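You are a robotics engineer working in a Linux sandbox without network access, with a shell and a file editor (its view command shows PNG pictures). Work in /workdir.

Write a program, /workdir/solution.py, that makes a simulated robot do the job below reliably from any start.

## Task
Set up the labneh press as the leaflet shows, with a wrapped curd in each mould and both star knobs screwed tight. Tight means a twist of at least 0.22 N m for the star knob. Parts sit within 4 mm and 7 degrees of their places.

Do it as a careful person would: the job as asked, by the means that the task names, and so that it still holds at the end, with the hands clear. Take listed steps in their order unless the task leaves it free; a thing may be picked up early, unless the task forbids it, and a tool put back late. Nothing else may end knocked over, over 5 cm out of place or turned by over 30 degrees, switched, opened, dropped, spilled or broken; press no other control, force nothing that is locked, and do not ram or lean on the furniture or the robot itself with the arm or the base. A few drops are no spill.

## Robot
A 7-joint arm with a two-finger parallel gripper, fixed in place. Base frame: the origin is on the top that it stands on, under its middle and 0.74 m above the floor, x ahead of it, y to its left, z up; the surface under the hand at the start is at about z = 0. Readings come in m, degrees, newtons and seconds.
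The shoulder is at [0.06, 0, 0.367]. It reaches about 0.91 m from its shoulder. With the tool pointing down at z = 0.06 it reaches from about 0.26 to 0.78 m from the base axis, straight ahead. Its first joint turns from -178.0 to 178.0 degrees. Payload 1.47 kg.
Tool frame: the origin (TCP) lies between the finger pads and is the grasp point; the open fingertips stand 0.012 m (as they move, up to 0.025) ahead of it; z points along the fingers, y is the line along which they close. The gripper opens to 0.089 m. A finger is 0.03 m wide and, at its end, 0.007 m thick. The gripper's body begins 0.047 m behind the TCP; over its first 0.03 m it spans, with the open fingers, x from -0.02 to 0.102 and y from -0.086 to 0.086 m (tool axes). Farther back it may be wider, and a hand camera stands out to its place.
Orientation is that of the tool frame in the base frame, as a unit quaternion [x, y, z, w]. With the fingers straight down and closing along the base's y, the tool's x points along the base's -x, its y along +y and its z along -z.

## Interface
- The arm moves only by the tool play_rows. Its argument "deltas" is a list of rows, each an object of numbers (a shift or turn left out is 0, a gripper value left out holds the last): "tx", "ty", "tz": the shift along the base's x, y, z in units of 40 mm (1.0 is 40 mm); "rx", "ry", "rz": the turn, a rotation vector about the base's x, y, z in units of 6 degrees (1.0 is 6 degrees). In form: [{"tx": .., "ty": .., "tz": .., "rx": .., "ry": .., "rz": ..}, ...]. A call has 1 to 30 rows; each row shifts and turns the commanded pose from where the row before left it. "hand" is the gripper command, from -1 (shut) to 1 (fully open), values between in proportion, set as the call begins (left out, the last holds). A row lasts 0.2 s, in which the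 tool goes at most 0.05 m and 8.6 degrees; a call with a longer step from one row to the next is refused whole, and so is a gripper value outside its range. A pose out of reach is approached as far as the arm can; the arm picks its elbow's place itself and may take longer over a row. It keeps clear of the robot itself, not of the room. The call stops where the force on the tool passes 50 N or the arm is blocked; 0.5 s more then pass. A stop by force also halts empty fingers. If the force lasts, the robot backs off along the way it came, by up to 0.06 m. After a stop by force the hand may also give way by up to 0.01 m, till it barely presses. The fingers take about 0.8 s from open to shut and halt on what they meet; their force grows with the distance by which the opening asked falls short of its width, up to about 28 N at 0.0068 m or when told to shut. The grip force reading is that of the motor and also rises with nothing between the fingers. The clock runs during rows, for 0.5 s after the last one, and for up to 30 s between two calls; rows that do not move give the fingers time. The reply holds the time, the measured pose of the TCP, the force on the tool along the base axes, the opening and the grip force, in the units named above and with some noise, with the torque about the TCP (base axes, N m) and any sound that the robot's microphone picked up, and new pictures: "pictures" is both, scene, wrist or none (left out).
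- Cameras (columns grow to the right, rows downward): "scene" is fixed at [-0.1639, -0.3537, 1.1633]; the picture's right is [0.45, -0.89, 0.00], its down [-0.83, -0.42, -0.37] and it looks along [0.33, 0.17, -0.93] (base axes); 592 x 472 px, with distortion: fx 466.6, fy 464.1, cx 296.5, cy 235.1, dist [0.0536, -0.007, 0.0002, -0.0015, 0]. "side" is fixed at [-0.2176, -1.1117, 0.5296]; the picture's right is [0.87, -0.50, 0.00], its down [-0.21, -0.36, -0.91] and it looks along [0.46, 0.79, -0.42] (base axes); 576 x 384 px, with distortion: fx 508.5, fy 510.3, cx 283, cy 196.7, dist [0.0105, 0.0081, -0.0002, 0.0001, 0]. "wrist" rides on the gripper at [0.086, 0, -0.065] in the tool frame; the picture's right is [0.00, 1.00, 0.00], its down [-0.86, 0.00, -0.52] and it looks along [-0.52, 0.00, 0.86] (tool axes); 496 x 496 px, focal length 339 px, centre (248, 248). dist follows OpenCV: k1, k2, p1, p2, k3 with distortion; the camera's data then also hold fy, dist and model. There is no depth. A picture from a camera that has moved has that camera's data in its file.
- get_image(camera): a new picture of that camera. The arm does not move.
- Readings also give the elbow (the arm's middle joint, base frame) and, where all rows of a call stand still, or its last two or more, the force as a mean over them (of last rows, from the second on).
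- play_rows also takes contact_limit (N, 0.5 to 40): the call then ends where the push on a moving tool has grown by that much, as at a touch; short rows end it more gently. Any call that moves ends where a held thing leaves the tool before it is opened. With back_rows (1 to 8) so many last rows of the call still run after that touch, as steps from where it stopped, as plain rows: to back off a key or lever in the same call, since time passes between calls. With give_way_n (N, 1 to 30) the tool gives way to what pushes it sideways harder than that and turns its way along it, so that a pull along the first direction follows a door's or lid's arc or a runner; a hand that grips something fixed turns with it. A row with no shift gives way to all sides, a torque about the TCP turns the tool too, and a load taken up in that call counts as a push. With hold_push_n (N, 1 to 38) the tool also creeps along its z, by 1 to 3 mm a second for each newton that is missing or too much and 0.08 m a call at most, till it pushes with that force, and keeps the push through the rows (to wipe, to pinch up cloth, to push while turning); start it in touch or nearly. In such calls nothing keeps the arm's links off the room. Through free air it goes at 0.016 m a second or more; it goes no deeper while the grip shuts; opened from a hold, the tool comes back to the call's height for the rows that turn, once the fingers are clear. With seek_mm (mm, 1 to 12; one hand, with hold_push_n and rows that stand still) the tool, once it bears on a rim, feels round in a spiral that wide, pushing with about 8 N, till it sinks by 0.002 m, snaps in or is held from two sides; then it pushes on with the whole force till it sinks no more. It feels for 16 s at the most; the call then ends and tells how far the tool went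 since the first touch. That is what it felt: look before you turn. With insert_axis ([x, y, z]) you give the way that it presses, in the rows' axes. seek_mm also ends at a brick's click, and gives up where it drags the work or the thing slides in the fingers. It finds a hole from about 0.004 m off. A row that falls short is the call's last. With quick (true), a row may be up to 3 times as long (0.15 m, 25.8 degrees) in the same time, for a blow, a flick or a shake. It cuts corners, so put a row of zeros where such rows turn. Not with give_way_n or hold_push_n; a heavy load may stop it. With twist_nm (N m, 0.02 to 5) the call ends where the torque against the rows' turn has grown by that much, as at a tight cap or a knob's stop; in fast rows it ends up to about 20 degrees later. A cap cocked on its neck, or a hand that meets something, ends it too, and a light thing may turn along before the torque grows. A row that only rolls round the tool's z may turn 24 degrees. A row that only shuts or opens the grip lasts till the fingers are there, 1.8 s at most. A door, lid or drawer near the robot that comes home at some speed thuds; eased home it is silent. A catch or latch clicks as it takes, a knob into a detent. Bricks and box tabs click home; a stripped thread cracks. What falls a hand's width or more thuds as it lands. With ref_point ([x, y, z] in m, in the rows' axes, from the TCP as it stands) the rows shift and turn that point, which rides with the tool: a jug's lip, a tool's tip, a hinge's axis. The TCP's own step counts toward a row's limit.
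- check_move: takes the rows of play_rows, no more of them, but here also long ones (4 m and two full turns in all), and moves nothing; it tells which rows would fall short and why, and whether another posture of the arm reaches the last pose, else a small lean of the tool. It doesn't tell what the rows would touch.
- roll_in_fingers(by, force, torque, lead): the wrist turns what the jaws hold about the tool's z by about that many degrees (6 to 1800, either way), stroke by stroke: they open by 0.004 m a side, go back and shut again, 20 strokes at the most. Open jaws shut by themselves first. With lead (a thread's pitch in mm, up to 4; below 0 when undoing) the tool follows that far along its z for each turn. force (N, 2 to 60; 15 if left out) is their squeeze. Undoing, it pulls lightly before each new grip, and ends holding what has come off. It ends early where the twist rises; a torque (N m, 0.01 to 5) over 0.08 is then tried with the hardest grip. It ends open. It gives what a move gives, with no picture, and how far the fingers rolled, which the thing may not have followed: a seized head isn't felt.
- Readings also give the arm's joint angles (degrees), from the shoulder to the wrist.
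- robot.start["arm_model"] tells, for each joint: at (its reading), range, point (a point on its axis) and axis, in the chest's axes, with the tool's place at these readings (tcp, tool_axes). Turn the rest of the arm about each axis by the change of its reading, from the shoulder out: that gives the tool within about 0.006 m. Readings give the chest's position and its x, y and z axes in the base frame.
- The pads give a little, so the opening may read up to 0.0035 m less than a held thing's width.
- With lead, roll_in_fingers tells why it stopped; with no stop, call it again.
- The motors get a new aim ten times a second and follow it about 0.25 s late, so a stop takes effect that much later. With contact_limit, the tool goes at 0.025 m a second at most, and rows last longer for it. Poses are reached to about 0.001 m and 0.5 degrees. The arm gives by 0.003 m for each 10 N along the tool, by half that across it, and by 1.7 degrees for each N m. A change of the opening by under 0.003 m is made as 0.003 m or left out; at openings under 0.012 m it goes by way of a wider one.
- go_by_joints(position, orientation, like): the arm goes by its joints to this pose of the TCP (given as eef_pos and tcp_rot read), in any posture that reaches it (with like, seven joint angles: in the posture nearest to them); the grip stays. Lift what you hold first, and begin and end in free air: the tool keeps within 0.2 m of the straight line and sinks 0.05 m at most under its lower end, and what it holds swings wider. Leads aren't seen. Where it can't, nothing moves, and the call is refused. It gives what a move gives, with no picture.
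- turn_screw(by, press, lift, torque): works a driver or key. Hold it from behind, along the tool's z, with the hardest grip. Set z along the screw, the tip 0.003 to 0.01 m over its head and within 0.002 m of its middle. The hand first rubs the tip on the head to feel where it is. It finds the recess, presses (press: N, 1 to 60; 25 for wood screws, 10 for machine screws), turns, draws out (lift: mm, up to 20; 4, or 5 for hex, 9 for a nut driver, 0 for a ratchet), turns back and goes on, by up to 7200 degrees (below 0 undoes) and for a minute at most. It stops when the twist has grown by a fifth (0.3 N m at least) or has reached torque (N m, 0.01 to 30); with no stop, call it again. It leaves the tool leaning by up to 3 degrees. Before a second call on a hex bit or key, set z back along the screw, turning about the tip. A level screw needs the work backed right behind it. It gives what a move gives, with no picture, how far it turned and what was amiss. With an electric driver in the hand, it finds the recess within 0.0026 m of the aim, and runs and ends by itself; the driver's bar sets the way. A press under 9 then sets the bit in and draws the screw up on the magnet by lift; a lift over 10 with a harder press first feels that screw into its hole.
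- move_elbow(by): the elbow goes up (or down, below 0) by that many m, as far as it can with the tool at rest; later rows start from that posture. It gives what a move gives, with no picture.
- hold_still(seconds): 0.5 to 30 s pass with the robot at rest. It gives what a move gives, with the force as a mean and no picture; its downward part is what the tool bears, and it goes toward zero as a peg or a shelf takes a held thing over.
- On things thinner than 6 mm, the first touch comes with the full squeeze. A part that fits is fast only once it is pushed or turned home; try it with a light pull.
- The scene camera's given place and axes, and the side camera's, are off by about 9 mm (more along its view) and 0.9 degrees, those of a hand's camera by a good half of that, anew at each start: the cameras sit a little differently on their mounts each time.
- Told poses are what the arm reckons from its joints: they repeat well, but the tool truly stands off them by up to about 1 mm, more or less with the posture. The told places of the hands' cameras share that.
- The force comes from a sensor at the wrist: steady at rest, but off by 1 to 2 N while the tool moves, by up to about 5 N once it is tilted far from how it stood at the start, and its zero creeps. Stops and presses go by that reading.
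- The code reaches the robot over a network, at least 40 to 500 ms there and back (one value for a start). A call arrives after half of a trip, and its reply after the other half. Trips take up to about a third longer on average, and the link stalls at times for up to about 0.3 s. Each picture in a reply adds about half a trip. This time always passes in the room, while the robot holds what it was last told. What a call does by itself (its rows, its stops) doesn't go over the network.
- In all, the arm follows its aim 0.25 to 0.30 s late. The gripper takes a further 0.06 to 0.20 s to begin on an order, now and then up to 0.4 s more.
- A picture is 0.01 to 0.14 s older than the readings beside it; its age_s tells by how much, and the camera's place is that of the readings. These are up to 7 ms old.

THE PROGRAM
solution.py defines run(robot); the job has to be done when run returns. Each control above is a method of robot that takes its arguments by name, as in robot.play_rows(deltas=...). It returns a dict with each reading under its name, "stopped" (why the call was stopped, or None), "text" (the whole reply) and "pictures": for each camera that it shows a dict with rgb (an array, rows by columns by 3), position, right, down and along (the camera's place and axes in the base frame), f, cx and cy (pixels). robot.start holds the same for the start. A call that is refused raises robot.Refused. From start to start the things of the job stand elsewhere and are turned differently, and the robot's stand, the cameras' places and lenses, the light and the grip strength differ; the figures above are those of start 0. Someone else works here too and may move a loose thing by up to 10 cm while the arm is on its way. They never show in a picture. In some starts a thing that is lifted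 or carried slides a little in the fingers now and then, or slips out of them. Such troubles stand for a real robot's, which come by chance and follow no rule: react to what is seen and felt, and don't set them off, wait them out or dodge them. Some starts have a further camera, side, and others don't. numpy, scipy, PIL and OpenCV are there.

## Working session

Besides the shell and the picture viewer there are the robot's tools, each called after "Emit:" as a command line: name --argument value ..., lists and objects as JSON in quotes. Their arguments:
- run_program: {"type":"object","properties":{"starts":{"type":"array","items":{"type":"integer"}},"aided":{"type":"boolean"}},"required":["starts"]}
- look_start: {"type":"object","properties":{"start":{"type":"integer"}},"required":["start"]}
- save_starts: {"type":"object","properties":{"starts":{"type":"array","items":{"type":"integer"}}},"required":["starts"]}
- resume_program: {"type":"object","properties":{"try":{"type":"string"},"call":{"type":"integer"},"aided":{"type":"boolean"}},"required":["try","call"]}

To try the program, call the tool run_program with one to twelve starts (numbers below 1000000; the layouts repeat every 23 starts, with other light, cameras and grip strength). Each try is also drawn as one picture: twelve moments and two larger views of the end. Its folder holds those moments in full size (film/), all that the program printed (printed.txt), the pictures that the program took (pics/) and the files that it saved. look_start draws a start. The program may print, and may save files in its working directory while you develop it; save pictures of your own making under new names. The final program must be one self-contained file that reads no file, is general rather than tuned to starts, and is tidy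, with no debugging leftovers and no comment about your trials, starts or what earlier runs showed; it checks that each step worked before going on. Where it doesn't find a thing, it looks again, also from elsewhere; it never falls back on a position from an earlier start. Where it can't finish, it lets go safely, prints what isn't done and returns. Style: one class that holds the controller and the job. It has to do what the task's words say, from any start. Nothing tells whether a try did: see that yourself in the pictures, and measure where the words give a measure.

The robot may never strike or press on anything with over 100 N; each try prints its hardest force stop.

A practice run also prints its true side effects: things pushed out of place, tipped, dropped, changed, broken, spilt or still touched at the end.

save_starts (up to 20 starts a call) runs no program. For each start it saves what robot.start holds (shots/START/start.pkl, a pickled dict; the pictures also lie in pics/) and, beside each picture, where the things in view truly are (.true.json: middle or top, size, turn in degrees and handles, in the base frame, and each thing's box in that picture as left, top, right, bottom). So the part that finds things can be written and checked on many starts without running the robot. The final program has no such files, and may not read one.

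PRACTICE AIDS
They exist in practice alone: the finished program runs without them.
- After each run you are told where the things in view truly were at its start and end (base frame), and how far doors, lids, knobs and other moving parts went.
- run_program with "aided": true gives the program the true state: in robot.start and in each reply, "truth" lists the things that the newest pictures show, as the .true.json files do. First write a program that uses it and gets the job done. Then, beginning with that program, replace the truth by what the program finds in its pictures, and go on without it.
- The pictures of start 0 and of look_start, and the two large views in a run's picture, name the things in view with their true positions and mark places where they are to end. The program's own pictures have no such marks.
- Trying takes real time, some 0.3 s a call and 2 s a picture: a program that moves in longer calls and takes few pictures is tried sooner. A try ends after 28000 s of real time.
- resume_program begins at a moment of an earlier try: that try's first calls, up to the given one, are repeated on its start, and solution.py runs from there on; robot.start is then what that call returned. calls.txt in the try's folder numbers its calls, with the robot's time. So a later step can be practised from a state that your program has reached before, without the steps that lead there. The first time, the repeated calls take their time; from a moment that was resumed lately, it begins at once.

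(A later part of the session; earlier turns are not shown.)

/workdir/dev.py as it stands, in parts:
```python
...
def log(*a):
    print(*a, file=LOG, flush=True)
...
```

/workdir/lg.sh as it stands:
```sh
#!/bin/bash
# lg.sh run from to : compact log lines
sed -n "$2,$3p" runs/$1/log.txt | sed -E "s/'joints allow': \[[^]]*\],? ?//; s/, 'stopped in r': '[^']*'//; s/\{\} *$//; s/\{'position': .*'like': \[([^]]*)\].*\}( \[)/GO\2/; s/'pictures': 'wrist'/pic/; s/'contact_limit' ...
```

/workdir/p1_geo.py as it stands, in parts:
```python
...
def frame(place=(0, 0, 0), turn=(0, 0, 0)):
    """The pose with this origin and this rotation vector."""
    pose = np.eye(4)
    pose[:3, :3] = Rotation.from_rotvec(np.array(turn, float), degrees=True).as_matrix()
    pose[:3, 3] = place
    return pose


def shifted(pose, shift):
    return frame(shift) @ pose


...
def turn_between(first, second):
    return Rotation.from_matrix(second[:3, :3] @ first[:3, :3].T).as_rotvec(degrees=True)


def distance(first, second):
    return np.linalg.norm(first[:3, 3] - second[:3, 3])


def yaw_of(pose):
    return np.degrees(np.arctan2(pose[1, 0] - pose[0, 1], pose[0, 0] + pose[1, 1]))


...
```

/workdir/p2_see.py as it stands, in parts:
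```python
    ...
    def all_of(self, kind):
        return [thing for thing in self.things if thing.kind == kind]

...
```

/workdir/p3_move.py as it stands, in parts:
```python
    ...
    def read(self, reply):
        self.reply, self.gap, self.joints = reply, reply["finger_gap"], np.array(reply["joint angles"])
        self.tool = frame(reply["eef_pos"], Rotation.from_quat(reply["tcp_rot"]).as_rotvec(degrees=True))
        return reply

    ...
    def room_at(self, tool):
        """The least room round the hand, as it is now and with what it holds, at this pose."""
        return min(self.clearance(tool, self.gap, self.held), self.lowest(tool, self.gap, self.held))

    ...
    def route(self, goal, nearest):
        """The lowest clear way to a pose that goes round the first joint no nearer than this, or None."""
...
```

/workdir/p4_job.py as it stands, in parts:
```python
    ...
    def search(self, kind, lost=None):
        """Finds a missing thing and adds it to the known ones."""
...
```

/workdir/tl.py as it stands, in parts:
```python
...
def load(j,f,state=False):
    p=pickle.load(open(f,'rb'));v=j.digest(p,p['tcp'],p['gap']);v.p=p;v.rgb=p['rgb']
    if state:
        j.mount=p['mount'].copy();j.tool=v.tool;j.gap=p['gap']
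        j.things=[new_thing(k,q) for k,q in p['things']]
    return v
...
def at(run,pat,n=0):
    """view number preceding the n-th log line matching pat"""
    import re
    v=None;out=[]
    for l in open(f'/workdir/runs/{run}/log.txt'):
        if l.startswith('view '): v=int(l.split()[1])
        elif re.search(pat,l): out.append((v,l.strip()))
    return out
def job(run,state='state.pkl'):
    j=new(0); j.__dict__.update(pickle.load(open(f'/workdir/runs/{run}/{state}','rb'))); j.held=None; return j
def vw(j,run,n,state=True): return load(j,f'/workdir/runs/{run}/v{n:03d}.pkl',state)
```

```bash
cd /workdir; cat > ev.sh <<'E'
#!/bin/bash
# ev.sh run [from] [to]: events only
grep -n 'TROUBLE\|FORCED\|   truth\|^study\|^candidate\|====\|^press\|placed2\|seek\|Error' runs/$1/log.txt | awk -F: -v a=${2:-0} -v b=${3:-99999} '$1>=a && $1<=b' | grep -v 'TROUBLE forced' | sed -E 's/ +/ /g; s/([0-9]\.[0-9]{3})[0-9]+/\1/g; s/, / /g; s/true tilt/T/; s/ yaw [-0-9.]+$//; s/ state [0-9]+//' | cut -c1-150
E
chmod +x ev.sh; ./ev.sh 028_start56 | head -60
```

```text
70:==== install tray
92:FORCED DROP tray 3 18
95: truth [([0.276 -0.028 0.01] 0)] tool [ 0.293 -0.070 0.210]
109:candidate tray [ 0.277 -0.027 -0. ] yaw 50.1 tilt 0.0 q 0.46 err [ 1.1 0.8 -0. ] T 0
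119:study tray [ 0.275 -0.027 0. ] yaw 51.8 tilt 0.0 q 0.49 err [-0.7 0.5 -0. ] T 0
167:study tray [ 0.115 -0.224 0.022] yaw -166.7 tilt 0.0 q 0.68 err [ 0.5 0.2 -1.8] T 0
168:==== install mould
190:FORCED DROP mould 28 34
193: truth [([0.086 -0.231 0.059] 96) ([0.378 0.453 0.028] 0)] tool [ 0.153 -0.221 0.227 ]
198:candidate mould [ 0.152 -0.216 0.028 ] yaw -166.7 tilt 0.0 q 1.00 err [ -10.6 -563.1 28. ] T 0
208:study mould [ 0.182 -0.212 0.050] yaw -166.2 tilt 76.7 q 0.38 err [72.4 5.9 -2.1] T 96
224:TROUBLE the mould is not in the fingers
225: truth [([0.086 -0.231 0.059] 96) ([0.378 0.453 0.028] 0)] tool [ 0.154 -0.225 0.071]
228:candidate mould [ 0.181 -0.211 0.050] yaw -166.2 tilt 76.7 q 1.00 err [71. 7.5 -2.1] T 96
241:study mould [ 0.188 -0.217 0.055] yaw -163.0 tilt 88.2 q 0.43 err [75.1 5.9 -2.9] T 96
270:TROUBLE the mould is not in the fingers
271: truth [([0.086 -0.231 0.059] 96) ([0.378 0.453 0.028] 0)] tool [ 0.148 -0.224 0.070]
274:candidate mould [ 0.176 -0.216 0.055] yaw -163.0 tilt 88.2 q 1.00 err [63. 6.8 -2.9] T 96
284:study mould [ 0.187 -0.219 0.052] yaw -160.9 tilt 90.2 q 0.46 err [73.9 4.9 -6.2] T 96
304:TROUBLE the place for the mould is out of reach
305: truth [([0.086 -0.231 0.059] 96) ([0.377 0.452 0.073] 0)] tool [0.376 0.452 0.096]
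345:TROUBLE the mould is not in the fingers
346: truth [([0.081 -0.216 0.059] 96) ([0.185 0.433 0.028] 0)] tool [ 0.164 -0.231 0.069]
349:candidate mould [ 0.193 -0.216 0.052] yaw -160.9 tilt 90.2 q 1.00 err [85.1 -7.6 -6.2] T 96
362:study mould [ 0.181 -0.193 0.051] yaw -159.5 tilt 60.6 q 0.34 err [96. -1.4 6.1] T 96
380:TROUBLE the fingers met something at the mould
381: truth [([0.08 -0.216 0.059] 96) ([0.185 0.433 0.028] 0)] tool [ 0.156 -0.226 0.098]
384:candidate mould [ 0.161 -0.193 0.051] yaw -159.5 tilt 60.6 q 1.00 err [76. -1. 6.1] T 96
394:study mould [ 0.144 -0.180 0.073] yaw -159.0 tilt 94.0 q 0.43 err [73.4 9.4 12.3] T 96
402:TROUBLE the fingers met something at the mould
403: truth [([0.078 -0.215 0.059] 96) ([0.185 0.433 0.028] 0)] tool [ 0.132 -0.227 0.115]
406:candidate mould [ 0.137 -0.182 0.073] yaw -159.0 tilt 94.0 q 1.00 err [66.2 6.8 12.3] T 96
416:study mould [ 0.130 -0.213 0.059] yaw -163.3 tilt 93.2 q 0.46 err [79.2 11.5 -0.8] T 95
427:study mould [0.184 0.433 0. ] yaw 15.0 tilt 0.0 q 0.84 err [-0.9 0.4 0. ] T 0
447:TROUBLE the place for the mould is out of reach
448: truth [([0.078 -0.215 0.059] 95) ([0.185 0.433 0.072] 0)] tool [0.184 0.433 0.095]
479:TROUBLE the mould is not in the fingers
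480: truth [([0.078 -0.215 0.059] 95) ([0.184 0.433 0.028] 0)] tool [ 0.149 -0.201 0.073]
483:candidate mould [ 0.123 -0.211 0.059] yaw -163.3 tilt 93.2 q 1.00 err [71.4 13.3 -0.8] T 95
493:study mould [ 0.183 -0.193 0.056] yaw -156.5 tilt 90.2 q 0.42 err [79.1 12.5 -2.7] T 95
512:TROUBLE the mould is not in the fingers
```

```bash
cd /workdir && echo 62; ./ev.sh 028_start62 | head -24; echo 61;  ./ev.sh 028_start61 | head -70
```

```text
62
70:==== install tray
92:FORCED DROP tray 19 34
95: truth [([0.186 -0.133 0.038] 13)] tool [ 0.220 -0.178 0.210]
147:candidate tray [ 0.186 -0.135 0.025] yaw -130.1 tilt 15.9 q 0.49 err [ 1. -0.6 -2.7] T 19
163:study tray [ 0.185 -0.134 0.025] yaw -132.1 tilt 17.9 q 0.62 err [ 0.8 0.6 -3.2] T 19
203:study tray [ 0.115 -0.396 0. ] yaw 89.8 tilt 0.0 q 0.68 err [0.2 0.8 0. ] T 0
224:TROUBLE the tray hangs from the fingertips
225: truth [([0.117 -0.195 0.069] 3)] tool [ 0.109 -0.236 0.093]
246:study tray [ 0.115 -0.396 0. ] yaw 90.2 tilt 0.0 q 0.69 err [-0.1 0.4 0. ] T 0
261:TROUBLE the tray has slipped from the fingers
262: truth [([0.114 -0.398 0.01] 0)] tool [ 0.074 -0.398 0.067]
276:candidate tray [ 0.115 -0.396 -0. ] yaw 89.4 tilt 0.0 q 0.67 err [ 1. 1.2 -0. ] T 0
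288:study tray [ 0.113 -0.397 0. ] yaw 89.9 tilt 0.0 q 0.68 err [-0.3 0.6 0. ] T 0
321:press base [ 0.156 0.085 -0. ] yaw 4.5 tilt 0.0 q 0.17 err [ 36.1 301. 0.5] T 0
328:TROUBLE the tray hangs from the fingertips
329: truth [([0.11 -0.191 0.065] 10)] tool [ 0.107 -0.232 0.090]
350:study tray [ 0.115 -0.399 0. ] yaw 89.6 tilt 0.0 q 0.62 err [-0. 0.7 -0. ] T 0
383:press base [ 0.115 -0.228 -0. ] yaw -31.2 tilt 0.0 q 0.11 err [ -3.4 -12.5 0.5] T 0
390:TROUBLE the tray hangs from the fingertips
391: truth [([0.109 -0.192 0.063] 10)] tool [ 0.108 -0.233 0.088]
412:study tray [ 0.115 -0.397 0. ] yaw 89.9 tilt 0.0 q 0.64 err [0.1 1. 0. ] T 0
445:press base [ 0.115 -0.229 -0. ] yaw -31.7 tilt 0.0 q 0.10 err [ -4.2 -14. 0.5] T 0
452:TROUBLE the tray hangs from the fingertips
453: truth [([0.11 -0.191 0.064] 11)] tool [ 0.108 -0.231 0.092]
61
71:==== install tray
133:study tray [ 0.216 -0.418 0.023] yaw -89.0 tilt 0.0 q 0.67 err [ 0.3 -0.1 -0.8] T 0
134:==== install mould
156:FORCED DROP mould 4 23
159: truth [([0.199 0.155 0.028] 0) ([0.373 0.202 0.029] 90)] tool [0.425 0.033 0.156]
173:candidate mould [0.175 0.183 0. ] yaw -0.0 tilt 0.0 q 0.23 err [-23.3 28.4 0. ] T 0
183:study mould [0.196 0.142 0.045] yaw 5.3 tilt 108.9 q 0.00 err [-10.4 12.5 8.4] T 0
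184:candidate mould [ 0.413 0.245 -0. ] yaw -0.0 tilt 0.0 q 0.15 err [ 9.7 -5.9 -1. ] T 90
194:study mould [0.427 0.235 0.029 ] yaw 2.9 tilt 89.6 q 0.96 err [0. 0.1 0.2] T 90
231:study mould [ 0.557 -0.336 0. ] yaw 155.9 tilt 0.0 q 0.95 err [-0.1 -0.3 0. ] T 0
265:==== install mould
306:==== install curd
343:==== install curd
380:==== install plunger
395:FORCED DROP plunger 3 9
398: truth [([0.356 -0.01 0.017] 0) ([0.365 -0.295 0.017] 0)] tool [ 0.333 -0.319 0.129 ]
412:candidate plunger [ 0.365 -0.295 -0. ] yaw -0.0 tilt 0.0 q 0.80 err [ 0.2 -0. -0. ] T 0
422:study plunger [ 0.365 -0.295 0. ] yaw 0.3 tilt 0.0 q 0.82 err [-0. -0.2 0. ] T 0
455:==== install plunger
470:FORCED DROP plunger 4 8
473: truth [([0.214 -0.38 0.089] 0) ([0.39 -0.308 0.017] 0)] tool [ 0.270 -0.416 0.136]
487:candidate plunger [ 0.390 -0.307 0. ] yaw -0.0 tilt 0.0 q 0.71 err [0.8 0.2 0. ] T 0
500:study plunger [ 0.389 -0.308 0. ] yaw -0.1 tilt 0.0 q 0.83 err [-0.3 0. -0. ] T 0
534:==== install bar
555:FORCED DROP bar 24 27
558: truth [([0.334 -0.351 0.02] 90)] tool [ 0.239 -0.420 0.189]
575:candidate bar [ 0.345 -0.349 -0. ] yaw 104.5 tilt 0.0 q 0.19 err [ 11.5 2. -11. ] T 90
585:study bar [ 0.335 -0.351 0. ] yaw 99.1 tilt 0.0 q 0.22 err [ 1.8 -0.3 -11. ] T 90
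614:candidate bar [ 0.337 -0.350 0. ] yaw 101.1 tilt 0.0 q 0.22 err [ 3.7 0.3 -11. ] T 90
624:study bar [ 0.333 -0.351 0. ] yaw 105.0 tilt 0.0 q 0.21 err [ -0.3 -0.5 -11. ] T 90
634:candidate bar [ 0.217 -0.358 0.108] yaw -74.1 tilt 7.1 q 0.08 err [-117.9 -7.9 97.8] T 90
644:study bar [ 0.203 -0.371 0.095] yaw -74.2 tilt 3.5 q 0.07 err [-129.7 -19.9 84.2] T 90
654:candidate bar [ 0.355 -0.422 0.016 ] yaw -77.2 tilt 33.2 q 0.21 err [ 16.5 -72.6 3.6] T 90
664:study bar [ 0.360 -0.407 0.030] yaw -77.3 tilt 34.9 q 0.21 err [ 21.5 -57.2 17.8] T 90
679:candidate bar [ 0.297 -0.616 0.072] yaw -80.2 tilt 30.6 q 0.01 err [ -32.8 -268.1 60.5] T 90
690:candidate bar [ 0.184 -0.639 0.029] yaw -89.6 tilt 0.9 q 0.00 err [-149.4 -289. 18.2] T 90
713:candidate bar [ 0.335 -0.347 -0. ] yaw 102.7 tilt 0.0 q 0.28 err [ 1.4 3.4 -11. ] T 90
724:study bar [ 0.334 -0.351 0. ] yaw 98.6 tilt 0.0 q 0.15 err [ 0.7 -0.2 -11. ] T 90
751:candidate bar [ 0.335 -0.349 -0. ] yaw 102.7 tilt 0.0 q 0.19 err [ 1.3 1.6 -11. ] T 90
762:study bar [ 0.330 -0.353 0.011] yaw 101.4 tilt 28.0 q 0.51 err [ 0.6 -1.2 -0.5] T 90
776:TROUBLE the bar is not in the fingers
777: truth [([0.325 -0.354 0.02] 90)] tool [ 0.344 -0.365 0.037]
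792:candidate bar [ 0.326 -0.349 0. ] yaw 104.4 tilt 0.0 q 0.13 err [ 1.7 4.1 -11. ] T 90
802:study bar [ 0.322 -0.355 0. ] yaw 101.0 tilt 0.0 q 0.22 err [ -2.3 -1.1 -11. ] T 90
831:candidate bar [ 0.328 -0.354 0. ] yaw 100.7 tilt 0.0 q 0.19 err [ 3.6 -0.1 -11. ] T 90
841:study bar [ 0.324 -0.353 0. ] yaw 104.8 tilt 0.0 q 0.21 err [ -0.6 0.2 -11. ] T 90
851:candidate bar [ 0.220 -0.352 0.101 ] yaw 99.9 tilt 20.9 q 0.08 err [-107.5 1.4 89.4] T 90
864:study bar [ 0.221 -0.363 0.088] yaw 95.4 tilt 9.7 q 0.09 err [-105.2 -9.1 77.4] T 90
874:candidate bar [ 0.355 -0.431 0.031] yaw 102.6 tilt 35.9 q 0.19 err [ 25.6 -77.9 18.6] T 90
884:study bar [ 0.354 -0.425 0.030] yaw 102.7 tilt 34.6 q 0.19 err [ 24.4 -72.6 18.1] T 90
897:candidate bar [ 0.296 -0.613 0.069] yaw 95.1 tilt 16.9 q 0.01 err [ -29.3 -261.9 58.2] T 90
908:candidate bar [ 0.191 -0.630 0.018] yaw 94.9 tilt 8.8 q 0.00 err [-134.2 -277.9 7.5] T 90
931:candidate bar [ 0.326 -0.353 0. ] yaw 102.7 tilt 0.0 q 0.24 err [ 1.4 0.1 -11. ] T 90
942:study bar [ 0.323 -0.353 0. ] yaw 98.0 tilt 0.0 q 0.22 err [ -1.4 0.3 -11. ] T 90
971:candidate bar [ 0.325 -0.352 0. ] yaw 102.8 tilt 0.0 q 0.20 err [ 0.6 1.8 -11. ] T 90
981:study bar [ 0.325 -0.353 0. ] yaw 99.0 tilt 0.0 q 0.20 err [ 0.6 0.8 -11. ] T 90
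```

```bash
cd /workdir && for s in 58 65 66; do echo $s; ./ev.sh 028_start$s | grep -v '====\|candidate' | cut -c1-125 | awk 'NR<=44'; done
```

```text
58
113:study tray [ 0.088 -0.423 0.022] yaw 113.9 tilt 0.0 q 0.69 err [ 0.3 0. -1.7] T 0
127:TROUBLE the mould is not where it was
128: truth [([0.381 0.309 0.028] 0) ([0.219 0.166 0.028] 0)] tool [0.340 0.346 0.111]
150:study mould [0.380 0.309 0. ] yaw -0.0 tilt 0.0 q 0.92 err [-0.5 -0. 0. ] T 0
158:TROUBLE the fingers met something at the mould
159: truth [([0.381 0.309 0.028] 0) ([0.219 0.166 0.028] 0)] tool [0.218 0.164 0.089]
181:study mould [0.219 0.165 0. ] yaw 0.0 tilt 0.0 q 0.87 err [ 0. -0.2 0. ] T 0
198:FORCED DROP mould 28 40
201: truth [([0.306 -0.39 0.035] 0) ([0.219 0.166 0.028] 0)] tool [ 0.266 -0.407 0.262]
225:study mould [ 0.300 -0.392 0. ] yaw -0.0 tilt 0.0 q 0.84 err [0.1 0.7 0. ] T 0
277:study mould [ 0.299 -0.392 0. ] yaw 0.0 tilt 0.0 q 0.87 err [-0.1 0.7 -0. ] T 0
293:FORCED DROP mould 10 14
296: truth [([0.049 -0.382 0.065] 66) ([0.103 -0.458 0.056] 0)] tool [ 0.072 -0.388 0.157]
311:study mould [ 0.100 -0.395 0.057] yaw 108.8 tilt 96.6 q 0.40 err [ 23.8 -8.4 -11.1] T 67
326:TROUBLE the mould is not in the fingers
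327: truth [([0.049 -0.38 0.065] 67) ([0.103 -0.458 0.056] 0)] tool [ 0.074 -0.388 0.068]
340:study mould [ 0.047 -0.376 0.050] yaw 109.6 tilt 84.8 q 0.38 err [ 23.9 -7.9 -11.8] T 67
354:TROUBLE the mould is not in the fingers
355: truth [([0.051 -0.377 0.065] 65) ([0.103 -0.458 0.056] 0)] tool [ 0.078 -0.386 0.068]
368:study mould [ 0.049 -0.372 0.051] yaw 108.2 tilt 85.2 q 0.45 err [ 23.9 -7.5 -11. ] T 65
417:study mould [ 0.336 -0.265 0.028] yaw 68.7 tilt 88.7 q 0.31 err [-4.5 -3.8 0.6] T 90
449:study mould [ 0.405 -0.29 0.056] yaw -155.0 tilt 179.8 q 0.97 
481:study mould [ 0.448 -0.269 0.029] yaw 89.7 tilt 90.3 q 0.87 err [-0.1 0.3 0.1] T 90
504:TROUBLE the mould does not stand upright
505: truth [([0.546 -0.259 0.028] 0) ([0.103 -0.459 0.056] 0)] tool [ 0.534 -0.252 0.095]
527:study mould [ 0.545 -0.258 0. ] yaw 0.0 tilt 0.0 q 0.90 err [-0.1 0.6 0. ] T 0
570:study curd [ 0.354 -0.547 0.004] yaw -1.5 tilt 12.7 q 0.90 err [-0.3 0.4 0.3] T 13
612:FORCED DROP curd 2 11
615: truth [([0.246 -0.436 0.028] 0) ([0.322 -0.311 0.02] 0)] tool [ 0.283 -0.352 0.128]
639:study curd [ 0.321 -0.310 0. ] yaw 0.5 tilt 0.0 q 0.86 err [-0.3 0.3 0. ] T 0
649:study curd [ 0.246 -0.436 0.008 ] yaw -0.0 tilt 0.0 q 0.86 err [ 0.4 -0.1 -0. ] T 0
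703:FORCED DROP curd 3 9
706: truth [([0.1 -0.46 0.053] 0) ([0.248 -0.355 0.02] 0)] tool [ 0.201 -0.371 0.134]
730:study curd [ 0.247 -0.354 0. ] yaw -0.1 tilt 0.0 q 0.86 err [-0.3 0.3 0. ] T 0
787:FORCED DROP plunger 10 19
790: truth [([0.342 -0.306 0.017] 0) ([0.388 0.127 0.017] 0)] tool [ 0.299 -0.350 0.132]
814:study plunger [ 0.341 -0.305 0. ] yaw 0.1 tilt 0.0 q 0.81 err [-0.5 0.8 -0. ] T 0
863:FORCED DROP plunger 7 10
866: truth [([0.272 -0.345 0.018] 1) ([0.102 -0.46 0.089] 0)] tool [ 0.102 -0.389 0.141]
890:study plunger [ 0.272 -0.344 0. ] yaw -0.2 tilt 0.0 q 0.82 err [0.5 0.7 0. ] T 0
946:TROUBLE the bar does not come up freely
947: truth [([0.204 -0.017 0.009] 0)] tool [0.205 0.004 0.032]
971:study bar [ 0.204 -0.015 0. ] yaw 98.1 tilt 0.0 q 0.83 err [0.7 1.8 0. ] T 0
1009:study bar [ 0.369 -0.164 0. ] yaw 149.9 tilt 0.0 q 0.91 err [-0.4 -0.1 0. ] T 0
65
85:FORCED DROP tray 7 15
88: truth [([0.363 -0.011 0.023] 18)] tool [ 0.407 -0.111 0.21 ]
117:study tray [ 0.363 -0.013 0.012] yaw 166.5 tilt 16.7 q 0.71 err [ 0.6 0.2 -1.3] T 18
166:study tray [0.197 0.481 0. ] yaw -105.2 tilt 0.0 q 0.75 err [0.7 0.5 0. ] T 0
216:study tray [ 0.445 -0.129 0.022] yaw 168.3 tilt 0.0 q 0.67 err [ 0.6 0.2 -1.7] T 0
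233:FORCED DROP mould 4 11
236: truth [([0.478 -0.011 0.028] 0)] tool [ 0.484 -0.051 0.121]
260:study mould [ 0.478 -0.011 0. ] yaw -0.1 tilt 0.0 q 0.91 err [0.3 0. 0. ] T 0
393:FORCED DROP curd 6 12
396: truth [([0.484 -0.135 0.053] 0) ([0.417 -0.272 0.02] 0)] tool [ 0.419 -0.231 0.139]
420:study curd [ 0.417 -0.272 0. ] yaw -0.0 tilt 0.0 q 0.78 err [ 0.3 -0.2 0. ] T 0
430:study curd [ 0.417 -0.272 0. ] yaw -0.2 tilt 0.0 q 0.78 err [ 0.1 -0.1 0. ] T 0
519:FORCED DROP plunger 14 17
522: truth [([0.484 -0.137 0.089] 0) ([0.407 -0.023 0.017] 0)] tool [ 0.413 -0.089 0.143 ]
546:study plunger [ 0.407 -0.023 0. ] yaw -0.1 tilt 0.0 q 0.83 err [ 0.1 -0.2 0. ] T 0
602:FORCED DROP bar 7 17
605: truth [([0.384 0.164 0.009] 0)] tool [0.434 0.124 0.161]
629:study bar [0.384 0.164 0. ] yaw 54.1 tilt 0.0 q 0.84 err [0.3 0.4 0. ] T 0
678:FORCED DROP collar 4 18
681: truth [([0.316 -0.503 0.005] 0) ([0.103 -0.34 0.005] 0)] tool [ 0.368 -0.465 0.126]
705:study collar [ 0.315 -0.503 0. ] yaw -0.6 tilt 0.0 q 0.93 err [-0.4 -0.1 0. ] T 0
754:FORCED DROP collar 1 16
757: truth [([0.33 -0.481 0.011] 90) ([0.543 -0.151 0.129] 0)] tool [ 0.345 -0.446 0.110]
781:study collar [ 0.329 -0.486 0.011 ] yaw -11.5 tilt 88.9 q 0.91 err [-0.4 -0.5 0.1] T 90
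813:study collar [ 0.180 -0.477 0. ] yaw 6.3 tilt 0.0 q 0.93 err [ 0.1 -0.4 0. ] T 180
860:FORCED DROP knob 3 9
863: truth [([0.462 -0.386 0.011] 180) ([0.184 -0.21 0.011] 0)] tool [ 0.509 -0.261 0.147]
887:study knob [ 0.461 -0.387 0.022] yaw 132.5 tilt 177.4 q 0.63 err [-0.4 -0.7 0.7] T 180
888:TROUBLE the knob is out of reach
889: truth [([0.462 -0.386 0.011] 180) ([0.184 -0.21 0.011] 0)] tool [ 0.514 -0.354 0.180]
902:study knob [ 0.461 -0.387 0.023 ] yaw -177.8 tilt 176.1 q 0.65 err [-0.4 -0.8 1.1] T 180
935:study knob [ 0.247 -0.480 0.009] yaw -149.1 tilt 52.5 q 0.11 err [0. 9.9 4.9] T 180
941:TROUBLE the knob is not where it was
942: truth [([0.24 -0.495 0.011] 180) ([0.184 -0.21 0.011] 0)] tool [ 0.242 -0.510 0.085]
955:study knob [ 0.229 -0.491 0.019 ] yaw 88.8 tilt 88.0 q 0.12 err [-1.9 9.9 8.4] T 180
975:study knob [ 0.239 -0.495 0.022] yaw -5.4 tilt 176.8 q 0.68 err [ 0.1 -0.3 0.9] T 180
990:TROUBLE the knob has slipped from the fingers
991: truth [([0.24 -0.495 0.011] 180) ([0.291 -0.204 0.011] 180)] tool [ 0.292 -0.236 0.131]
1016:study knob [ 0.290 -0.206 0.023 ] yaw 179.1 tilt 176.3 q 0.63 err [ 0.1 -1.6 1. ] T 180
1017:TROUBLE the knob is out of reach
1018: truth [([0.24 -0.495 0.011] 180) ([0.291 -0.204 0.011] 180)] tool [ 0.342 -0.168 0.180]
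1047:study knob [ 0.239 -0.495 0.022] yaw -54.0 tilt 177.3 q 0.63 err [-0.2 -0.2 0.7] T 180
1079:study knob [ 0.145 -0.340 0.022] yaw 160.2 tilt 177.4 q 0.62 err [ 0.1 -0.2 0.7] T 180
1080:TROUBLE the knob is out of reach
66
92:TROUBLE the tray is not in the fingers
93: truth [([0.185 -0.073 0.01] 0)] tool [ 0.225 -0.082 0.047]
122:study tray [ 0.185 -0.073 0. ] yaw 78.5 tilt 0.0 q 0.69 err [ 0.9 -0.4 0. ] T 0
142:FORCED DROP tray 2 18
145: truth [([0.273 -0.114 0.01] 0)] tool [ 0.314 -0.123 0.168]
173:study tray [ 0.273 -0.114 0. ] yaw 87.0 tilt 0.0 q 0.69 err [ 0.8 -0.8 0. ] T 0
217:study tray [ 0.143 -0.310 0.022] yaw 89.7 tilt 0.0 q 0.71 err [ 0.4 -0.3 -1.5] T 0
277:FORCED DROP mould 10 13
280: truth [([0.143 -0.348 0.056] 0) ([0.159 -0.274 0.065] 23)] tool [ 0.143 -0.271 0.122]
297:study mould [ 0.170 -0.274 0.038] yaw 89.8 tilt 22.8 q 0.85 err [ 0.6 -0.6 -0.5] T 23
329:study mould [ 0.456 -0.212 0. ] yaw 134.9 tilt 0.0 q 0.90 err [ 0.8 -0.2 0. ] T 0
411:TROUBLE the curd has slipped from the fingers
412: truth [([0.241 -0.645 0.02] 0) ([0.143 -0.348 0.053] 0)] tool [ 0.240 -0.644 0.046]
437:study curd [ 0.241 -0.645 0. ] yaw 0.0 tilt 0.0 q 0.84 err [ 0.5 -0.6 0. ] T 0
534:FORCED DROP plunger 12 18
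537: truth [([0.143 -0.349 0.089] 0) ([0.276 -0.155 0.017] 0)] tool [ 0.246 -0.201 0.136]
563:study plunger [ 0.276 -0.155 0. ] yaw 0.1 tilt 0.0 q 0.76 err [ 0.8 -0.1 0. ] T 0
662:TROUBLE the collar is not in the fingers
663: truth [([0.234 -0.637 0.005] 0) ([0.377 -0.332 0.005] 0)] tool [ 0.160 -0.654 0.027]
686:study collar [ 0.234 -0.637 0. ] yaw 0.2 tilt 0.0 q 0.92 err [ 0.7 -0. 0. ] T 0
701:FORCED DROP collar 2 9
704: truth [([0.234 -0.637 0.005] 0) ([0.316 -0.37 0.005] 0)] tool [ 0.292 -0.378 0.133]
728:study collar [ 0.316 -0.370 0. ] yaw -0.0 tilt 0.0 q 0.94 err [ 0.4 -0.4 0. ] T 0
775:FORCED DROP collar 5 10
778: truth [([0.142 -0.41 0.129] 0) ([0.233 -0.299 0.005] 180)] tool [ 0.183 -0.265 0.167]
804:study collar [ 0.233 -0.299 0. ] yaw 0.3 tilt 0.0 q 0.92 err [ 0.9 -0.7 0. ] T 180
836: #624 t1142 play3 {'hold_push_n': 6 'seek_mm': 4 'insert_axis': [0 0 -1]} [0.143 -0.210 0.146] F [-0.6 0.5 2.7] g 0.021 2
837: seek [-0.18 0.96 -4.36]
881:FORCED DROP knob 3 8
884: truth [([0.1 -0.562 0.011] 0) ([0.244 -0.497 0.011] 0)] tool [ 0.123 -0.493 0.155]
908:study knob [ 0.099 -0.562 0. ] yaw 37.2 tilt 0.0 q 0.65 err [-0.1 -0.2 0. ] T 0
977:FORCED DROP knob 4 18
980: truth [([0.411 -0.607 0.017] 50) ([0.142 -0.41 0.152] 0)] tool [ 0.112 -0.531 0.240]
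1031:study knob [ 0.589 -0.632 0.022] yaw 178.6 tilt 177.8 q 0.59 err [ 0.6 -0.8 0.6] T 180
1032:TROUBLE the knob is out of reach
1033: truth [([0.588 -0.631 0.011] 180) ([0.142 -0.41 0.152] 0)] tool [ 0.574 -0.567 0.160]
1047:study knob [ 0.588 -0.631 0.022] yaw -163.5 tilt 179.5 q 0.59 err [ 0.5 -0.8 0.2] T 180
1048:TROUBLE the knob is out of reach
1049: truth [([0.588 -0.631 0.011] 180) ([0.142 -0.41 0.152] 0)] tool [ 0.577 -0.568 0.161]
1063:study knob [ 0.588 -0.632 0.022] yaw -108.7 tilt 177.7 q 0.58 err [ 0.5 -1.1 0.6] T 180
1064:TROUBLE the knob is out of reach
1065: truth [([0.588 -0.631 0.011] 180) ([0.142 -0.41 0.152] 0)] tool [ 0.577 -0.569 0.159]
1079:study knob [ 0.588 -0.632 0.022] yaw 129.1 tilt 178.3 q 0.61 err [ 0.4 -1. 0.5] T 180
1080:TROUBLE the knob is out of reach
```

```bash
cd /workdir && echo 67; tail -32 runs/028_start67/log.txt > /tmp/t.txt; n=$(wc -l < runs/028_start67/log.txt); ./lg.sh 028_start67 $((n-52)) $((n-34)) 210; echo 58; ./lg.sh 028_start58 151 158 200; ./lg.sh 028_start58 934 946 200; echo 66; ./lg.sh 028_start66 71 92 200
```

```text
67
 #254 t494 play1 {hand 0.35} [0.2045 -0.5815 0.0542] F [-0.8 -0.4 0.0] g 0.0604 0.0 q [-76 44 2 117 14 -6 -14] 
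 #255 t496 play7 [0.2041 -0.581 0.115] F [-0.9 -0.4 0.1] g 0.0604 0.1 q [-73 34 -1 120 14 1 -13] 
 #257 t503 play18 [0.2279 -0.1658 0.1068] F [-0.5 -0.5 0.1] g 0.0604 0.2 q [-42 -11 -4 176 -1 15 1] 
 #258 t504 play1 {hand 0.53} [0.2279 -0.1658 0.1068] F [-0.7 -0.5 0.1] g 0.0684 0.2 q [-42 -11 -4 176 -1 15 1] 
 #259 t505 play1 {pic} [0.2279 -0.1658 0.1068] F [-0.8 -0.6 0.1] g 0.0684 0.1 q [-42 -11 -4 176 -1 15 1] 
view 56
hover curd [ 0.2278 -0.1665 -0. ] yaw 0.0 tilt 0.0 q 0.52 err [-0.2 0.5 -0. ] true tilt 0 yaw -168.0
 #260 t506 play4 [0.2284 -0.1666 0.1029] F [-0.8 -0.4 0.1] g 0.0684 0.1 q [-42 -9 -3 175 -2 14 2] 
 #261 t510 play15 {cl: 6} [0.2278 -0.1669 0.0475] F [-0.9 -0.8 -0.1] g 0.0684 0.0 q [-46 12 2 173 2 -6 -2] 
 #262 t511 play1 {hand 0.15} [0.2278 -0.1669 0.0475] F [-0.8 -0.6 0.1] g 0.0512 0.0 q [-46 12 2 173 2 -6 -2] 
 #263 t513 play1 {hand 0.08} [0.2278 -0.1669 0.0475] F [-0.8 -0.7 0.0] g 0.0484 0.1 q [-46 12 2 173 2 -6 -2] 
 #264 t514 play1 {hand 0.01} [0.228 -0.1668 0.0481] F [-1.1 -0.2 0.7] g 0.0384 1.9 q [-46 12 2 173 2 -5 -2] 
 #265 t515 play1 {pic} [0.2281 -0.1669 0.048] F [-0.8 -0.6 -0.3] g 0.0451 0.4 q [-46 12 2 173 2 -6 -2] {'stopped': 'stopped in row 1: the held thing left the tool; the commanded pose is '}
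TROUBLE the curd has slipped from the fingers
 truth [([0.228 -0.167 0.02] 0) ([0.204 -0.582 0.02] 0)] tool [ 0.2281 -0.1669 0.048 ]
 #267 t516 play4 [0.228 -0.1669 0.0479] F [-0.7 -0.9 0.0] g 0.0456 0.8 q [-46 12 2 173 2 -6 -2] 
 #268 t519 play8 {cl: 12} [0.2285 -0.1671 0.0676] F [-0.8 -0.5 -0.9] g 0.0456 1.1 q [-46 5 2 174 2 1 -2] 
 #269 t520 play1 {pic} [0.2285 -0.1671 0.0676] F [-0.6 -0.5 -1.0] g 0.0456 0.5 q [-46 5 2 174 2 1 -2] 
view 57
58
 #118 t217 play16 [0.2195 0.1664 0.1113] F [0.1 0.1 0.0] g 0.0888 0.1 q [18 -16 39 176 32 19 -4] 
 #119 t218 play1 {hand 0.75} [0.2195 0.1665 0.1113] F [0.0 0.1 0.0] g 0.0777 0.1 q [18 -16 39 176 32 19 -4] 
 #120 t219 play1 {pic} [0.2195 0.1665 0.1113] F [0.2 0.1 0.1] g 0.0777 0.0 q [18 -16 39 176 32 19 -4] 
view 32
hover mould [0.219 0.1653 0. ] yaw 0.0 tilt 0.0 q 0.89 err [-0. -0.7 0. ] true tilt 0 yaw 85.0
 #121 t220 play4 [0.2187 0.1647 0.1072] F [0.0 -0.2 0.0] g 0.0777 0.1 q [20 -14 37 176 30 17 -3] 
 #122 t222 play15 {cl: 6} [0.2187 0.1649 0.0895] F [-0.2 -0.2 0.1] g 0.0777 0.1 q [15 -6 39 176 24 9 0] {'stopped': "stopped in row 6: the arm was blocked (arm near the robot's body); the" 'stops so f
TROUBLE the fingers met something at the mould
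view 157
hover bar [ 0.2027 -0.0163 -0. ] yaw 97.8 tilt 0.0 q 0.86 err [-0.3 0.7 -0. ] true tilt 0 yaw -82.0
 #715 t1318 play4 [0.2164 0.0052 0.0865] F [0.0 0.4 -0.1] g 0.0495 0.1 q [15 -12 -18 181 -14 24 -87] {'stops so far': 1}
 #716 t1321 play14 {cl: 6} [0.2051 0.004 0.0323] F [0.0 0.1 0.1] g 0.0495 0.0 q [8 13 -3 179 4 0 -96] {'stops so far': 1}
 #717 t1322 play1 {hand -1.0} [0.2051 0.004 0.0326] F [-0.9 0.2 3.7] g 0.0315 27.7 q [8 13 -3 179 4 0 -96] {'stops so far': 1}
 #718 t1323 play1 {pic} [0.2052 0.004 0.0326] F [-0.9 -0.2 13.0] g 0.0315 28.1 q [8 13 -3 179 4 0 -96] {'stops so far': 1}
view 158
held bar [ 0.2007 -0.017 0.0003] yaw 97.9 tilt 11.7 q 0.80 err [-1.4 0.3 0.1] true tilt 1 yaw -82.0
 bias [-0.44 -0.42 0.22] [ 0. 0.3 -0.01]
 #719 t1324 play12 {cl: 8} [0.2054 0.0039 0.0327] F [0.2 0.4 -0.1] g 0.0315 27.7 q [8 13 -3 179 4 0 -97] {'stopped': 'stopped in row 1: the force on the tool changed by as much as was aske' 'stops so 
 #720 t1326 play4 {cl: 12} [0.205 0.0042 0.0328] F [0.1 0.1 -0.1] g 0.0312 28.0 q [8 13 -3 179 4 0 -97] {'stops so far': 1}
 #721 t1327 play1 {hand -0.02} [0.2052 0.0042 0.0326] F [-0.5 0.3 -0.1] g 0.0435 0.0 q [8 13 -3 179 4 0 -97] {'stops so far': 1}
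TROUBLE the bar does not come up freely
66
found curd [ 0.2417 -0.6467 0. ] yaw 0.0 tilt 0.0 q 0.50 err [ 1.7 -1.7 0. ] true tilt 0 yaw -107.0
==== install tray state 56
 #57 check row 15 (row 15: the arm would meet the robot's body; short by 0.006 m and 0.0 degrees; another posture of the arm reaches the last pose)
 #58 check row 16 (row 16: the arm would meet the robot's body; short by 0.006 m and 0.0 degrees; another posture of the arm reaches the last pose)
 #59 check row 14 (row 14: the arm would meet the robot's body; short by 0.005 m and 0.0 degrees; another posture of the arm reaches the last pose)
 #60 check row 17 (row 17: the arm would meet the robot's body; short by 0.005 m and 0.0 degrees; another posture of the arm reaches the last pose)
 #61 check row 16 (row 16: the arm would meet the robot's body; short by 0.005 m and 0.0 degrees; another posture of the arm reaches the last pose)
 #62 check row 18 (row 18: joint 7 at its end (1 is at the shoulder); short by 0.018 m and 0.0 degrees; another posture of the arm reaches the last pose)
 #64 t115 play16 [0.2236 -0.0939 0.0967] F [-0.3 0.3 -0.1] g 0.0888 0.1 q [-58 -14 30 178 47 26 -151] 
 #65 t116 play1 {hand -0.64} [0.2237 -0.0938 0.0966] F [-0.2 0.4 0.1] g 0.0164 0.0 q [-58 -14 30 178 47 26 -151] 
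 #66 t117 play1 {pic} [0.2237 -0.0938 0.0966] F [-0.4 0.0 0.0] g 0.0164 0.0 q [-58 -14 30 178 47 26 -151] 
view 18
hover tray [ 0.1856 -0.0724 -0. ] yaw 78.5 tilt 0.0 q 0.83 err [ 0.6 0.6 -0. ] true tilt 0 yaw -101.0
 #67 t119 play4 [0.2233 -0.0915 0.0929] F [-0.2 0.1 -0.2] g 0.0164 0.1 q [-57 -12 30 178 48 24 -152] 
 #68 t122 play15 {cl: 6} [0.2258 -0.0827 0.0471] F [0.1 0.0 0.0] g 0.0164 0.1 q [-62 12 40 171 74 4 -175] {'out of reach': "row 11 (row 11: the arm would meet the robot's body; short by 0.004 m " }
 #69 t123 play1 {hand -1.0} [0.2258 -0.0827 0.0471] F [-0.1 0.2 -0.2] g 0.0 20.4 q [-62 12 40 171 74 4 -175] 
 #70 t124 play1 {pic} [0.2257 -0.0827 0.0471] F [0.1 0.2 -0.2] g 0.0 20.7 q [-62 12 40 171 74 4 -175] 
view 19
held tray [ 0.1859 -0.0725 -0.0005] yaw 78.5 tilt 0.4 q 0.88 err [ 1. 0.5 -0.5] true tilt 0 yaw -101.0
 bias [0.06 0.18 0.53] [0.79 0.45 0.12]
 #71 t125 play1 {hand -0.66} [0.2257 -0.0827 0.0471] F [-0.2 -0.1 -0.3] g 0.0148 0.0 q [-62 12 40 171 74 4 -175] 
TROUBLE the tray is not in the fingers
```

```bash
cd /workdir && cat > moved.py <<'E'
import pickle,glob,sys,numpy as np
run,name=sys.argv[1],sys.argv[2];prev=None
for f in sorted(glob.glob(f'runs/{run}/v*.pkl')):
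    T=pickle.load(open(f,'rb'))['truth'] or [];T=T['things'] if isinstance(T,dict) else T
    for o in T:
        if name in o['name']:
            c=np.r_[o['centre'],o['yaw']/1000]
            if prev is None or abs(c-prev).max()>.0019: print(f[-8:-4],o['centre'],o['yaw'],o['tilt'])
            prev=c
E
for s in 56 62; do echo $s; python3 moved.py 028_start$s base | head -8; done; cat > a.py <<'E'
import re,glob
for f in sorted(glob.glob('runs/028*/log.txt')):
    L=open(f).read().split('\n');out=[]
    for i,l in enumerate(L):
        if l.startswith('hover curd'):
            s=[]
            for k in L[i+1:i+10]:
                m=re.search(r"'hand': ([-\d.e]+).* g ([\d.]+) ([\d.]+)",k)
                if m: s.append('%.1f>%.1f(%s)'%((float(m[1])+1)*44.5,float(m[2])*1e3,m[3]))
                elif 'pictures' in k and s: s.append('pic '+re.search(r" g ([\d.]+ [\d.]+)",k)[1]);break
            print(f[15:17],*s[1:])
E
python3 a.py
```

```text
56
v001 [0.115, -0.225, 0.072] 13.0 0
v057 [0.11, -0.207, 0.072] 19.0 0
62
v001 [0.107, -0.191, 0.072] 2.0 0
v041 [0.151, -0.227, 0.072] -19.0 0
v046 [0.127, -0.218, 0.072] -20.0 0
v061 [0.121, -0.216, 0.072] -20.0 0
v106 [0.118, -0.213, 0.072] -19.0 0
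v116 [0.12, -0.211, 0.072] -18.0 0
8/ 48.3>48.0(0.3) 45.1>45.6(1.7) 41.9>42.9(3.0) pic 0.0429 2.9
8/ 48.3>48.3(0.2) 45.1>45.3(2.0) pic 0.0453 1.5
8/ 48.3>48.0(0.3) 45.1>45.6(1.4) 41.9>42.3(2.7) pic 0.0423 3.1
8/ 48.3>48.3(0.3) 45.1>45.3(8.9) pic 0.0453 1.5
8/ 48.3>48.0(0.3) 45.1>45.6(1.6) 41.9>42.9(2.8) pic 0.0429 2.7
1/ 48.3>48.0(0.5) 45.1>44.8(1.4) 41.9>42.4(3.4) pic 0.0424 3.4
1/ 48.3>48.0(0.2) 45.1>44.8(2.1) pic 0.0448 1.9
3/ 48.3>48.0(0.3) 45.1>45.6(1.7) 41.9>42.9(3.2) pic 0.0429 2.5
3/ 48.3>48.3(0.3) 45.1>45.3(1.5) 41.9>43.2(2.7) pic 0.0432 2.2
3/ 48.3>48.0(0.5) 45.1>45.3(0.3) 41.9>42.3(2.9) pic 0.0423 2.7
3/ 48.3>48.0(0.1) 45.1>45.6(0.6) 41.9>42.3(3.0) pic 0.0423 2.7
5/ 48.3>48.0(0.8) 45.1>44.9(2.0) pic 0.0449 1.4
5/ 48.3>48.4(0.1) 45.1>44.9(1.1) 41.9>42.0(3.1) pic 0.042 2.5
5/ 48.3>48.8(0.1) 45.1>53.7(1.7) 41.9>42.0(3.5) pic 0.042 3.0
6/ 48.3>48.8(0.0) 45.1>45.2(1.2) 41.9>42.4(3.2) pic 0.0424 3.2
6/ 48.3>48.4(0.1) 45.1>45.2(8.1) pic 0.046 3.9
6/ 48.3>48.0(0.2) 45.1>45.2(0.9) 41.9>42.4(3.0) pic 0.0424 2.1
7/ 48.3>48.4(0.0) 45.1>45.6(1.2) 41.9>42.8(2.6) pic 0.0424 2.4
7/ 48.3>48.0(0.1) 45.1>45.6(0.8) 41.9>42.8(2.3) pic 0.0428 3.0
7/ 48.3>48.4(0.1) 45.1>38.4(1.9) pic 0.0451 0.4
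```

```bash
cd /workdir && n=$(grep -n '^view 38$' runs/028_start62/log.txt | cut -d: -f1); python3 - <<'E'
import pickle
for n in range(30,43):
    T=pickle.load(open(f'/workdir/runs/028_start62/v{n:03d}.pkl','rb'))['truth'];T=T['things'] if isinstance(T,dict) else T
    print(n,[(o['centre'],o['yaw']) for o in T if 'base' in o['name']],end='; ')
E
echo; ./lg.sh 028_start62 204 262 175 | grep -v '^view\|pic}'
```

```text
30 [([0.107, -0.191, 0.072], 2.0)]; 31 [([0.107, -0.191, 0.072], 2.0)]; 32 [([0.107, -0.191, 0.072], 2.0)]; 33 [([0.107, -0.191, 0.072], 2.0)]; 34 [([0.107, -0.191, 0.072], 2.0)]; 35 [([0.107, -0.191, 0.072], 2.0)]; 36 [([0.107, -0.191, 0.072], 2.0)]; 37 [([0.107, -0.191, 0.072], 2.0)]; 38 [([0.107, -0.191, 0.072], 2.0)]; 39 [([0.107, -0.191, 0.072], 2.0)]; 40 [([0.107, -0.191, 0.072], 2.0)]; 41 [([0.151, -0.227, 0.072], -19.0)]; 42 [([0.151, -0.227, 0.072], -19.0)]; 
 #178 t396 play15 [0.074 -0.3964 0.0956] F [0.1 -0.1 0.2] g 0.0149 0.0 q [-101 16 12 144 -8 21 8] 
 #179 t397 play1 {hand -0.64} [0.074 -0.3964 0.0956] F [0.1 -0.2 0.2] g 0.0149 0.1 q [-101 16 12 144 -8 21 8] 
hover tray [ 0.115 -0.3972 -0. ] yaw 89.7 tilt 0.0 q 0.79 err [ 0. -0.2 -0. ] true tilt 0 yaw -90.0
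 #181 t400 play4 [0.0738 -0.397 0.0906] F [-0.3 -0.4 0.6] g 0.0149 0.0 q [-103 17 13 144 -12 20 11] 
 #182 t404 play15 {cl: 6} [0.0734 -0.3966 0.0358] F [-0.1 -0.2 0.6] g 0.0149 0.1 q [-98 27 7 142 -16 12 14] 
 #183 t405 play1 {hand -1.0} [0.0734 -0.3966 0.0357] F [0.1 0.5 0.8] g 0.0027 25.3 q [-98 27 7 142 -16 12 14] 
 centre 0.54 [-0. -0.25 -0.07] 0.81
held tray [ 0.1145 -0.397 -0.0011] yaw 89.6 tilt 0.7 q 0.81 err [-0.6 -0.1 -1.1] true tilt 0 yaw -90.0
 bias [-0.32 0.49 1.03] [ 0.25 -0.25 -0.01]
 #185 t410 play13 {cl: 8} [0.0736 -0.3961 0.0804] F [-0.1 -0.3 -1.3] g 0.0027 25.8 q [-101 19 11 144 -11 19 11] 
 #187 t414 play19 [0.1098 -0.236 0.0939] F [12.6 -1.8 2.4] g 0.0036 25.3 q [-100 -5 27 174 14 11 -89] 
 supports 0.16 0.25 0.78
held tray [ 0.1189 -0.1937 0.0594] yaw -179.5 tilt 3.0 q 0.78 err [1.8 0.8 0.4] true tilt 3 yaw 1.0
 slide [ 9.05 -0.61 -1.3 ] [2.81 0.13 0.56]
TROUBLE the tray hangs from the fingertips
 truth [([0.117 -0.195 0.069] 3)] tool [ 0.1098 -0.236 0.0938]
 #190 t418 play4 [0.1098 -0.2359 0.0937] F [12.4 -1.7 2.0] g 0.0036 25.7 q [-100 -5 27 174 14 11 -89] 
 #191 t423 play24 {cl: 12} [0.1063 -0.2328 0.1928] F [0.2 -0.2 -1.3] g 0.0036 24.7 q [-95 -38 20 172 18 45 -93] 
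 supports 0.22 0.25 0.4
held tray [ 0.121 -0.1913 0.1441] yaw -177.6 tilt 15.3 q 0.41 err [ 1.4 1.2 -4.2] true tilt 16 yaw 3.0
 slide [ 6.25 1.28 14.42] [-0.84 14.94 -1.2 ]
 #194 t433 play21 [0.0752 -0.3933 0.0921] F [0.1 -0.6 -0.4] g 0.0032 25.1 q [-111 24 23 130 -13 43 11] 
 #195 t438 play19 {cl: 4} [0.0751 -0.3935 0.0445] F [-0.2 -0.1 0.2] g 0.0032 25.1 q [-110 32 20 129 -18 37 15] 
 #196 t440 play1 {hand -0.65} [0.075 -0.3935 0.0444] F [-0.1 -0.1 0.8] g 0.0149 0.0 q [-110 32 20 129 -18 37 15] 
 #197 t441 play6 [0.0753 -0.3934 0.1042] F [-0.3 -0.2 0.3] g 0.0149 0.1 q [-112 22 24 131 -12 45 10] 
 #199 t445 play11 [0.1084 -0.359 0.1619] F [-0.2 -0.5 0.0] g 0.0149 0.0 q [-61 -3 -20 173 6 -20 -4] 
 #202 t451 play18 [0.0785 -0.4134 0.1605] F [-0.2 -0.5 0.4] g 0.0149 0.1 q [-113 7 25 140 -5 33 68] 
 #205 t458 play24 [0.1559 -0.407 0.1608] F [-0.1 -0.6 0.3] g 0.0149 0.1 q [-121 10 43 139 -12 34 -56] 
study tray [ 0.1159 -0.3966 0. ] yaw 90.2 tilt 0.0 q 0.69 err [-0.1 0.4 0. ] true tilt 0 yaw -90.0
 #208 t468 play15 [0.0743 -0.3964 0.0955] F [-0.1 -0.5 0.2] g 0.0149 0.1 q [-111 17 21 144 -16 22 13] 
 #209 t469 play1 {hand -0.64} [0.0743 -0.3964 0.0956] F [-0.2 -0.6 0.2] g 0.0149 0.0 q [-111 17 21 144 -16 22 13] 
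hover tray [ 0.1158 -0.3975 -0. ] yaw 90.1 tilt 0.0 q 0.78 err [-0.2 -0.5 -0. ] true tilt 0 yaw -90.0
 #211 t472 play4 [0.0746 -0.3978 0.0909] F [-0.1 -0.5 0.4] g 0.0149 0.0 q [-110 18 20 144 -17 20 15] 
 #212 t475 play15 {cl: 6} [0.0742 -0.3971 0.0359] F [-0.2 -0.4 0.3] g 0.0149 0.2 q [-104 28 11 141 -24 13 20] 
 #213 t477 play1 {hand -1.0} [0.0742 -0.3971 0.0354] F [-0.2 -0.3 0.5] g 0.0027 25.2 q [-104 28 11 141 -24 13 20] 
 centre 0.55 [-0. -0.23 0. ] 0.81
held tray [ 0.1153 -0.3976 -0.0011] yaw 90.0 tilt 0.6 q 0.82 err [-0.7 -0.7 -1.1] true tilt 0 yaw -90.0
 bias [-0.01 0.55 0.52] [-0.03 -0.22 0. ]
 #215 t480 play13 {cl: 8} [0.0746 -0.398 0.0676] F [-0.3 -0.5 0.3] g 0.0 23.2 q [-107 22 16 142 -20 17 16] {'stopped': 'stopped in row 8: the held thing left the tool; the com
TROUBLE the tray has slipped from the fingers
 truth [([0.114 -0.398 0.01] 0)] tool [ 0.0746 -0.398 0.0676]
```

```bash
cd /workdir && cat > a.py <<'E'
from tl import *
run='028_start62';j=job(run)
n=[v for v,l in at(run,'^held tray')][2];print(n)
v=vw(j,run,n);v2=vw(j,run,n+1,False)
k,ih=v.p['held'];th=j.all_of('tray')[0];th.in_hand=ih;j.held=th
j.tool=shifted(v.tool,(0,0,.045));j.joints=np.array([-101,19,11,144,-11,19,11.]);j.gap=.0027
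base=j.all_of('base')[0];print(base.pose[:3,3],yaw_of(base.pose))
goal=shifted(base.pose@frame((0,0,.024),(0,0,180))@np.linalg.inv(ih),(0,0,.032));print(goal[:3,3],v2.tool[:3,3],turn_between(goal,v2.tool))
for near in(.24,.33):
  P=j.route(goal,near)
  for p in P: print(p[:3,3],round(yaw_of(p@ih)),round(j.room_at(p)*1e3,1),round(distance(p,goal)*120,1))
  break
E
python3 a.py
```

```text
40
[ 0.1059 -0.1908 -0.    ] 1.5617619520544612
[ 0.1059 -0.2323  0.0936] [ 0.1084 -0.358   0.1608] [-29.0944 -35.191  -79.6582]
[ 0.2211 -0.1565  0.1888] -132 14.4 20.1
[ 0.2267 -0.1618  0.2169] -132 35.4 22.4
[ 0.2322 -0.1672  0.2449] -132 50.0 24.9
[ 0.2218 -0.1773  0.2417] -137 50.0 23.5
[ 0.2107 -0.1868  0.2385] -141 50.0 22.1
[ 0.1992 -0.1955  0.2352] -146 46.1 20.8
[ 0.1871 -0.2036  0.232 ] -151 42.4 19.6
[ 0.1746 -0.2109  0.2288] -155 38.0 18.4
[ 0.1616 -0.2174  0.2255] -160 35.4 17.3
[ 0.1483 -0.2232  0.2223] -164 33.4 16.3
[ 0.1346 -0.2281  0.2191] -169 31.8 15.5
[ 0.1207 -0.2322  0.2158] -174 31.6 14.8
[ 0.1066 -0.2354  0.2126] -178 34.7 14.3
[ 0.1064 -0.2346  0.1828] -178 17.3 10.7
[ 0.1063 -0.2339  0.1531] -178 15.9 7.1
[ 0.1061 -0.2331  0.1233] -178 10.6 3.6
[ 0.1059 -0.2323  0.0936] -178 9.3 0.0
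```

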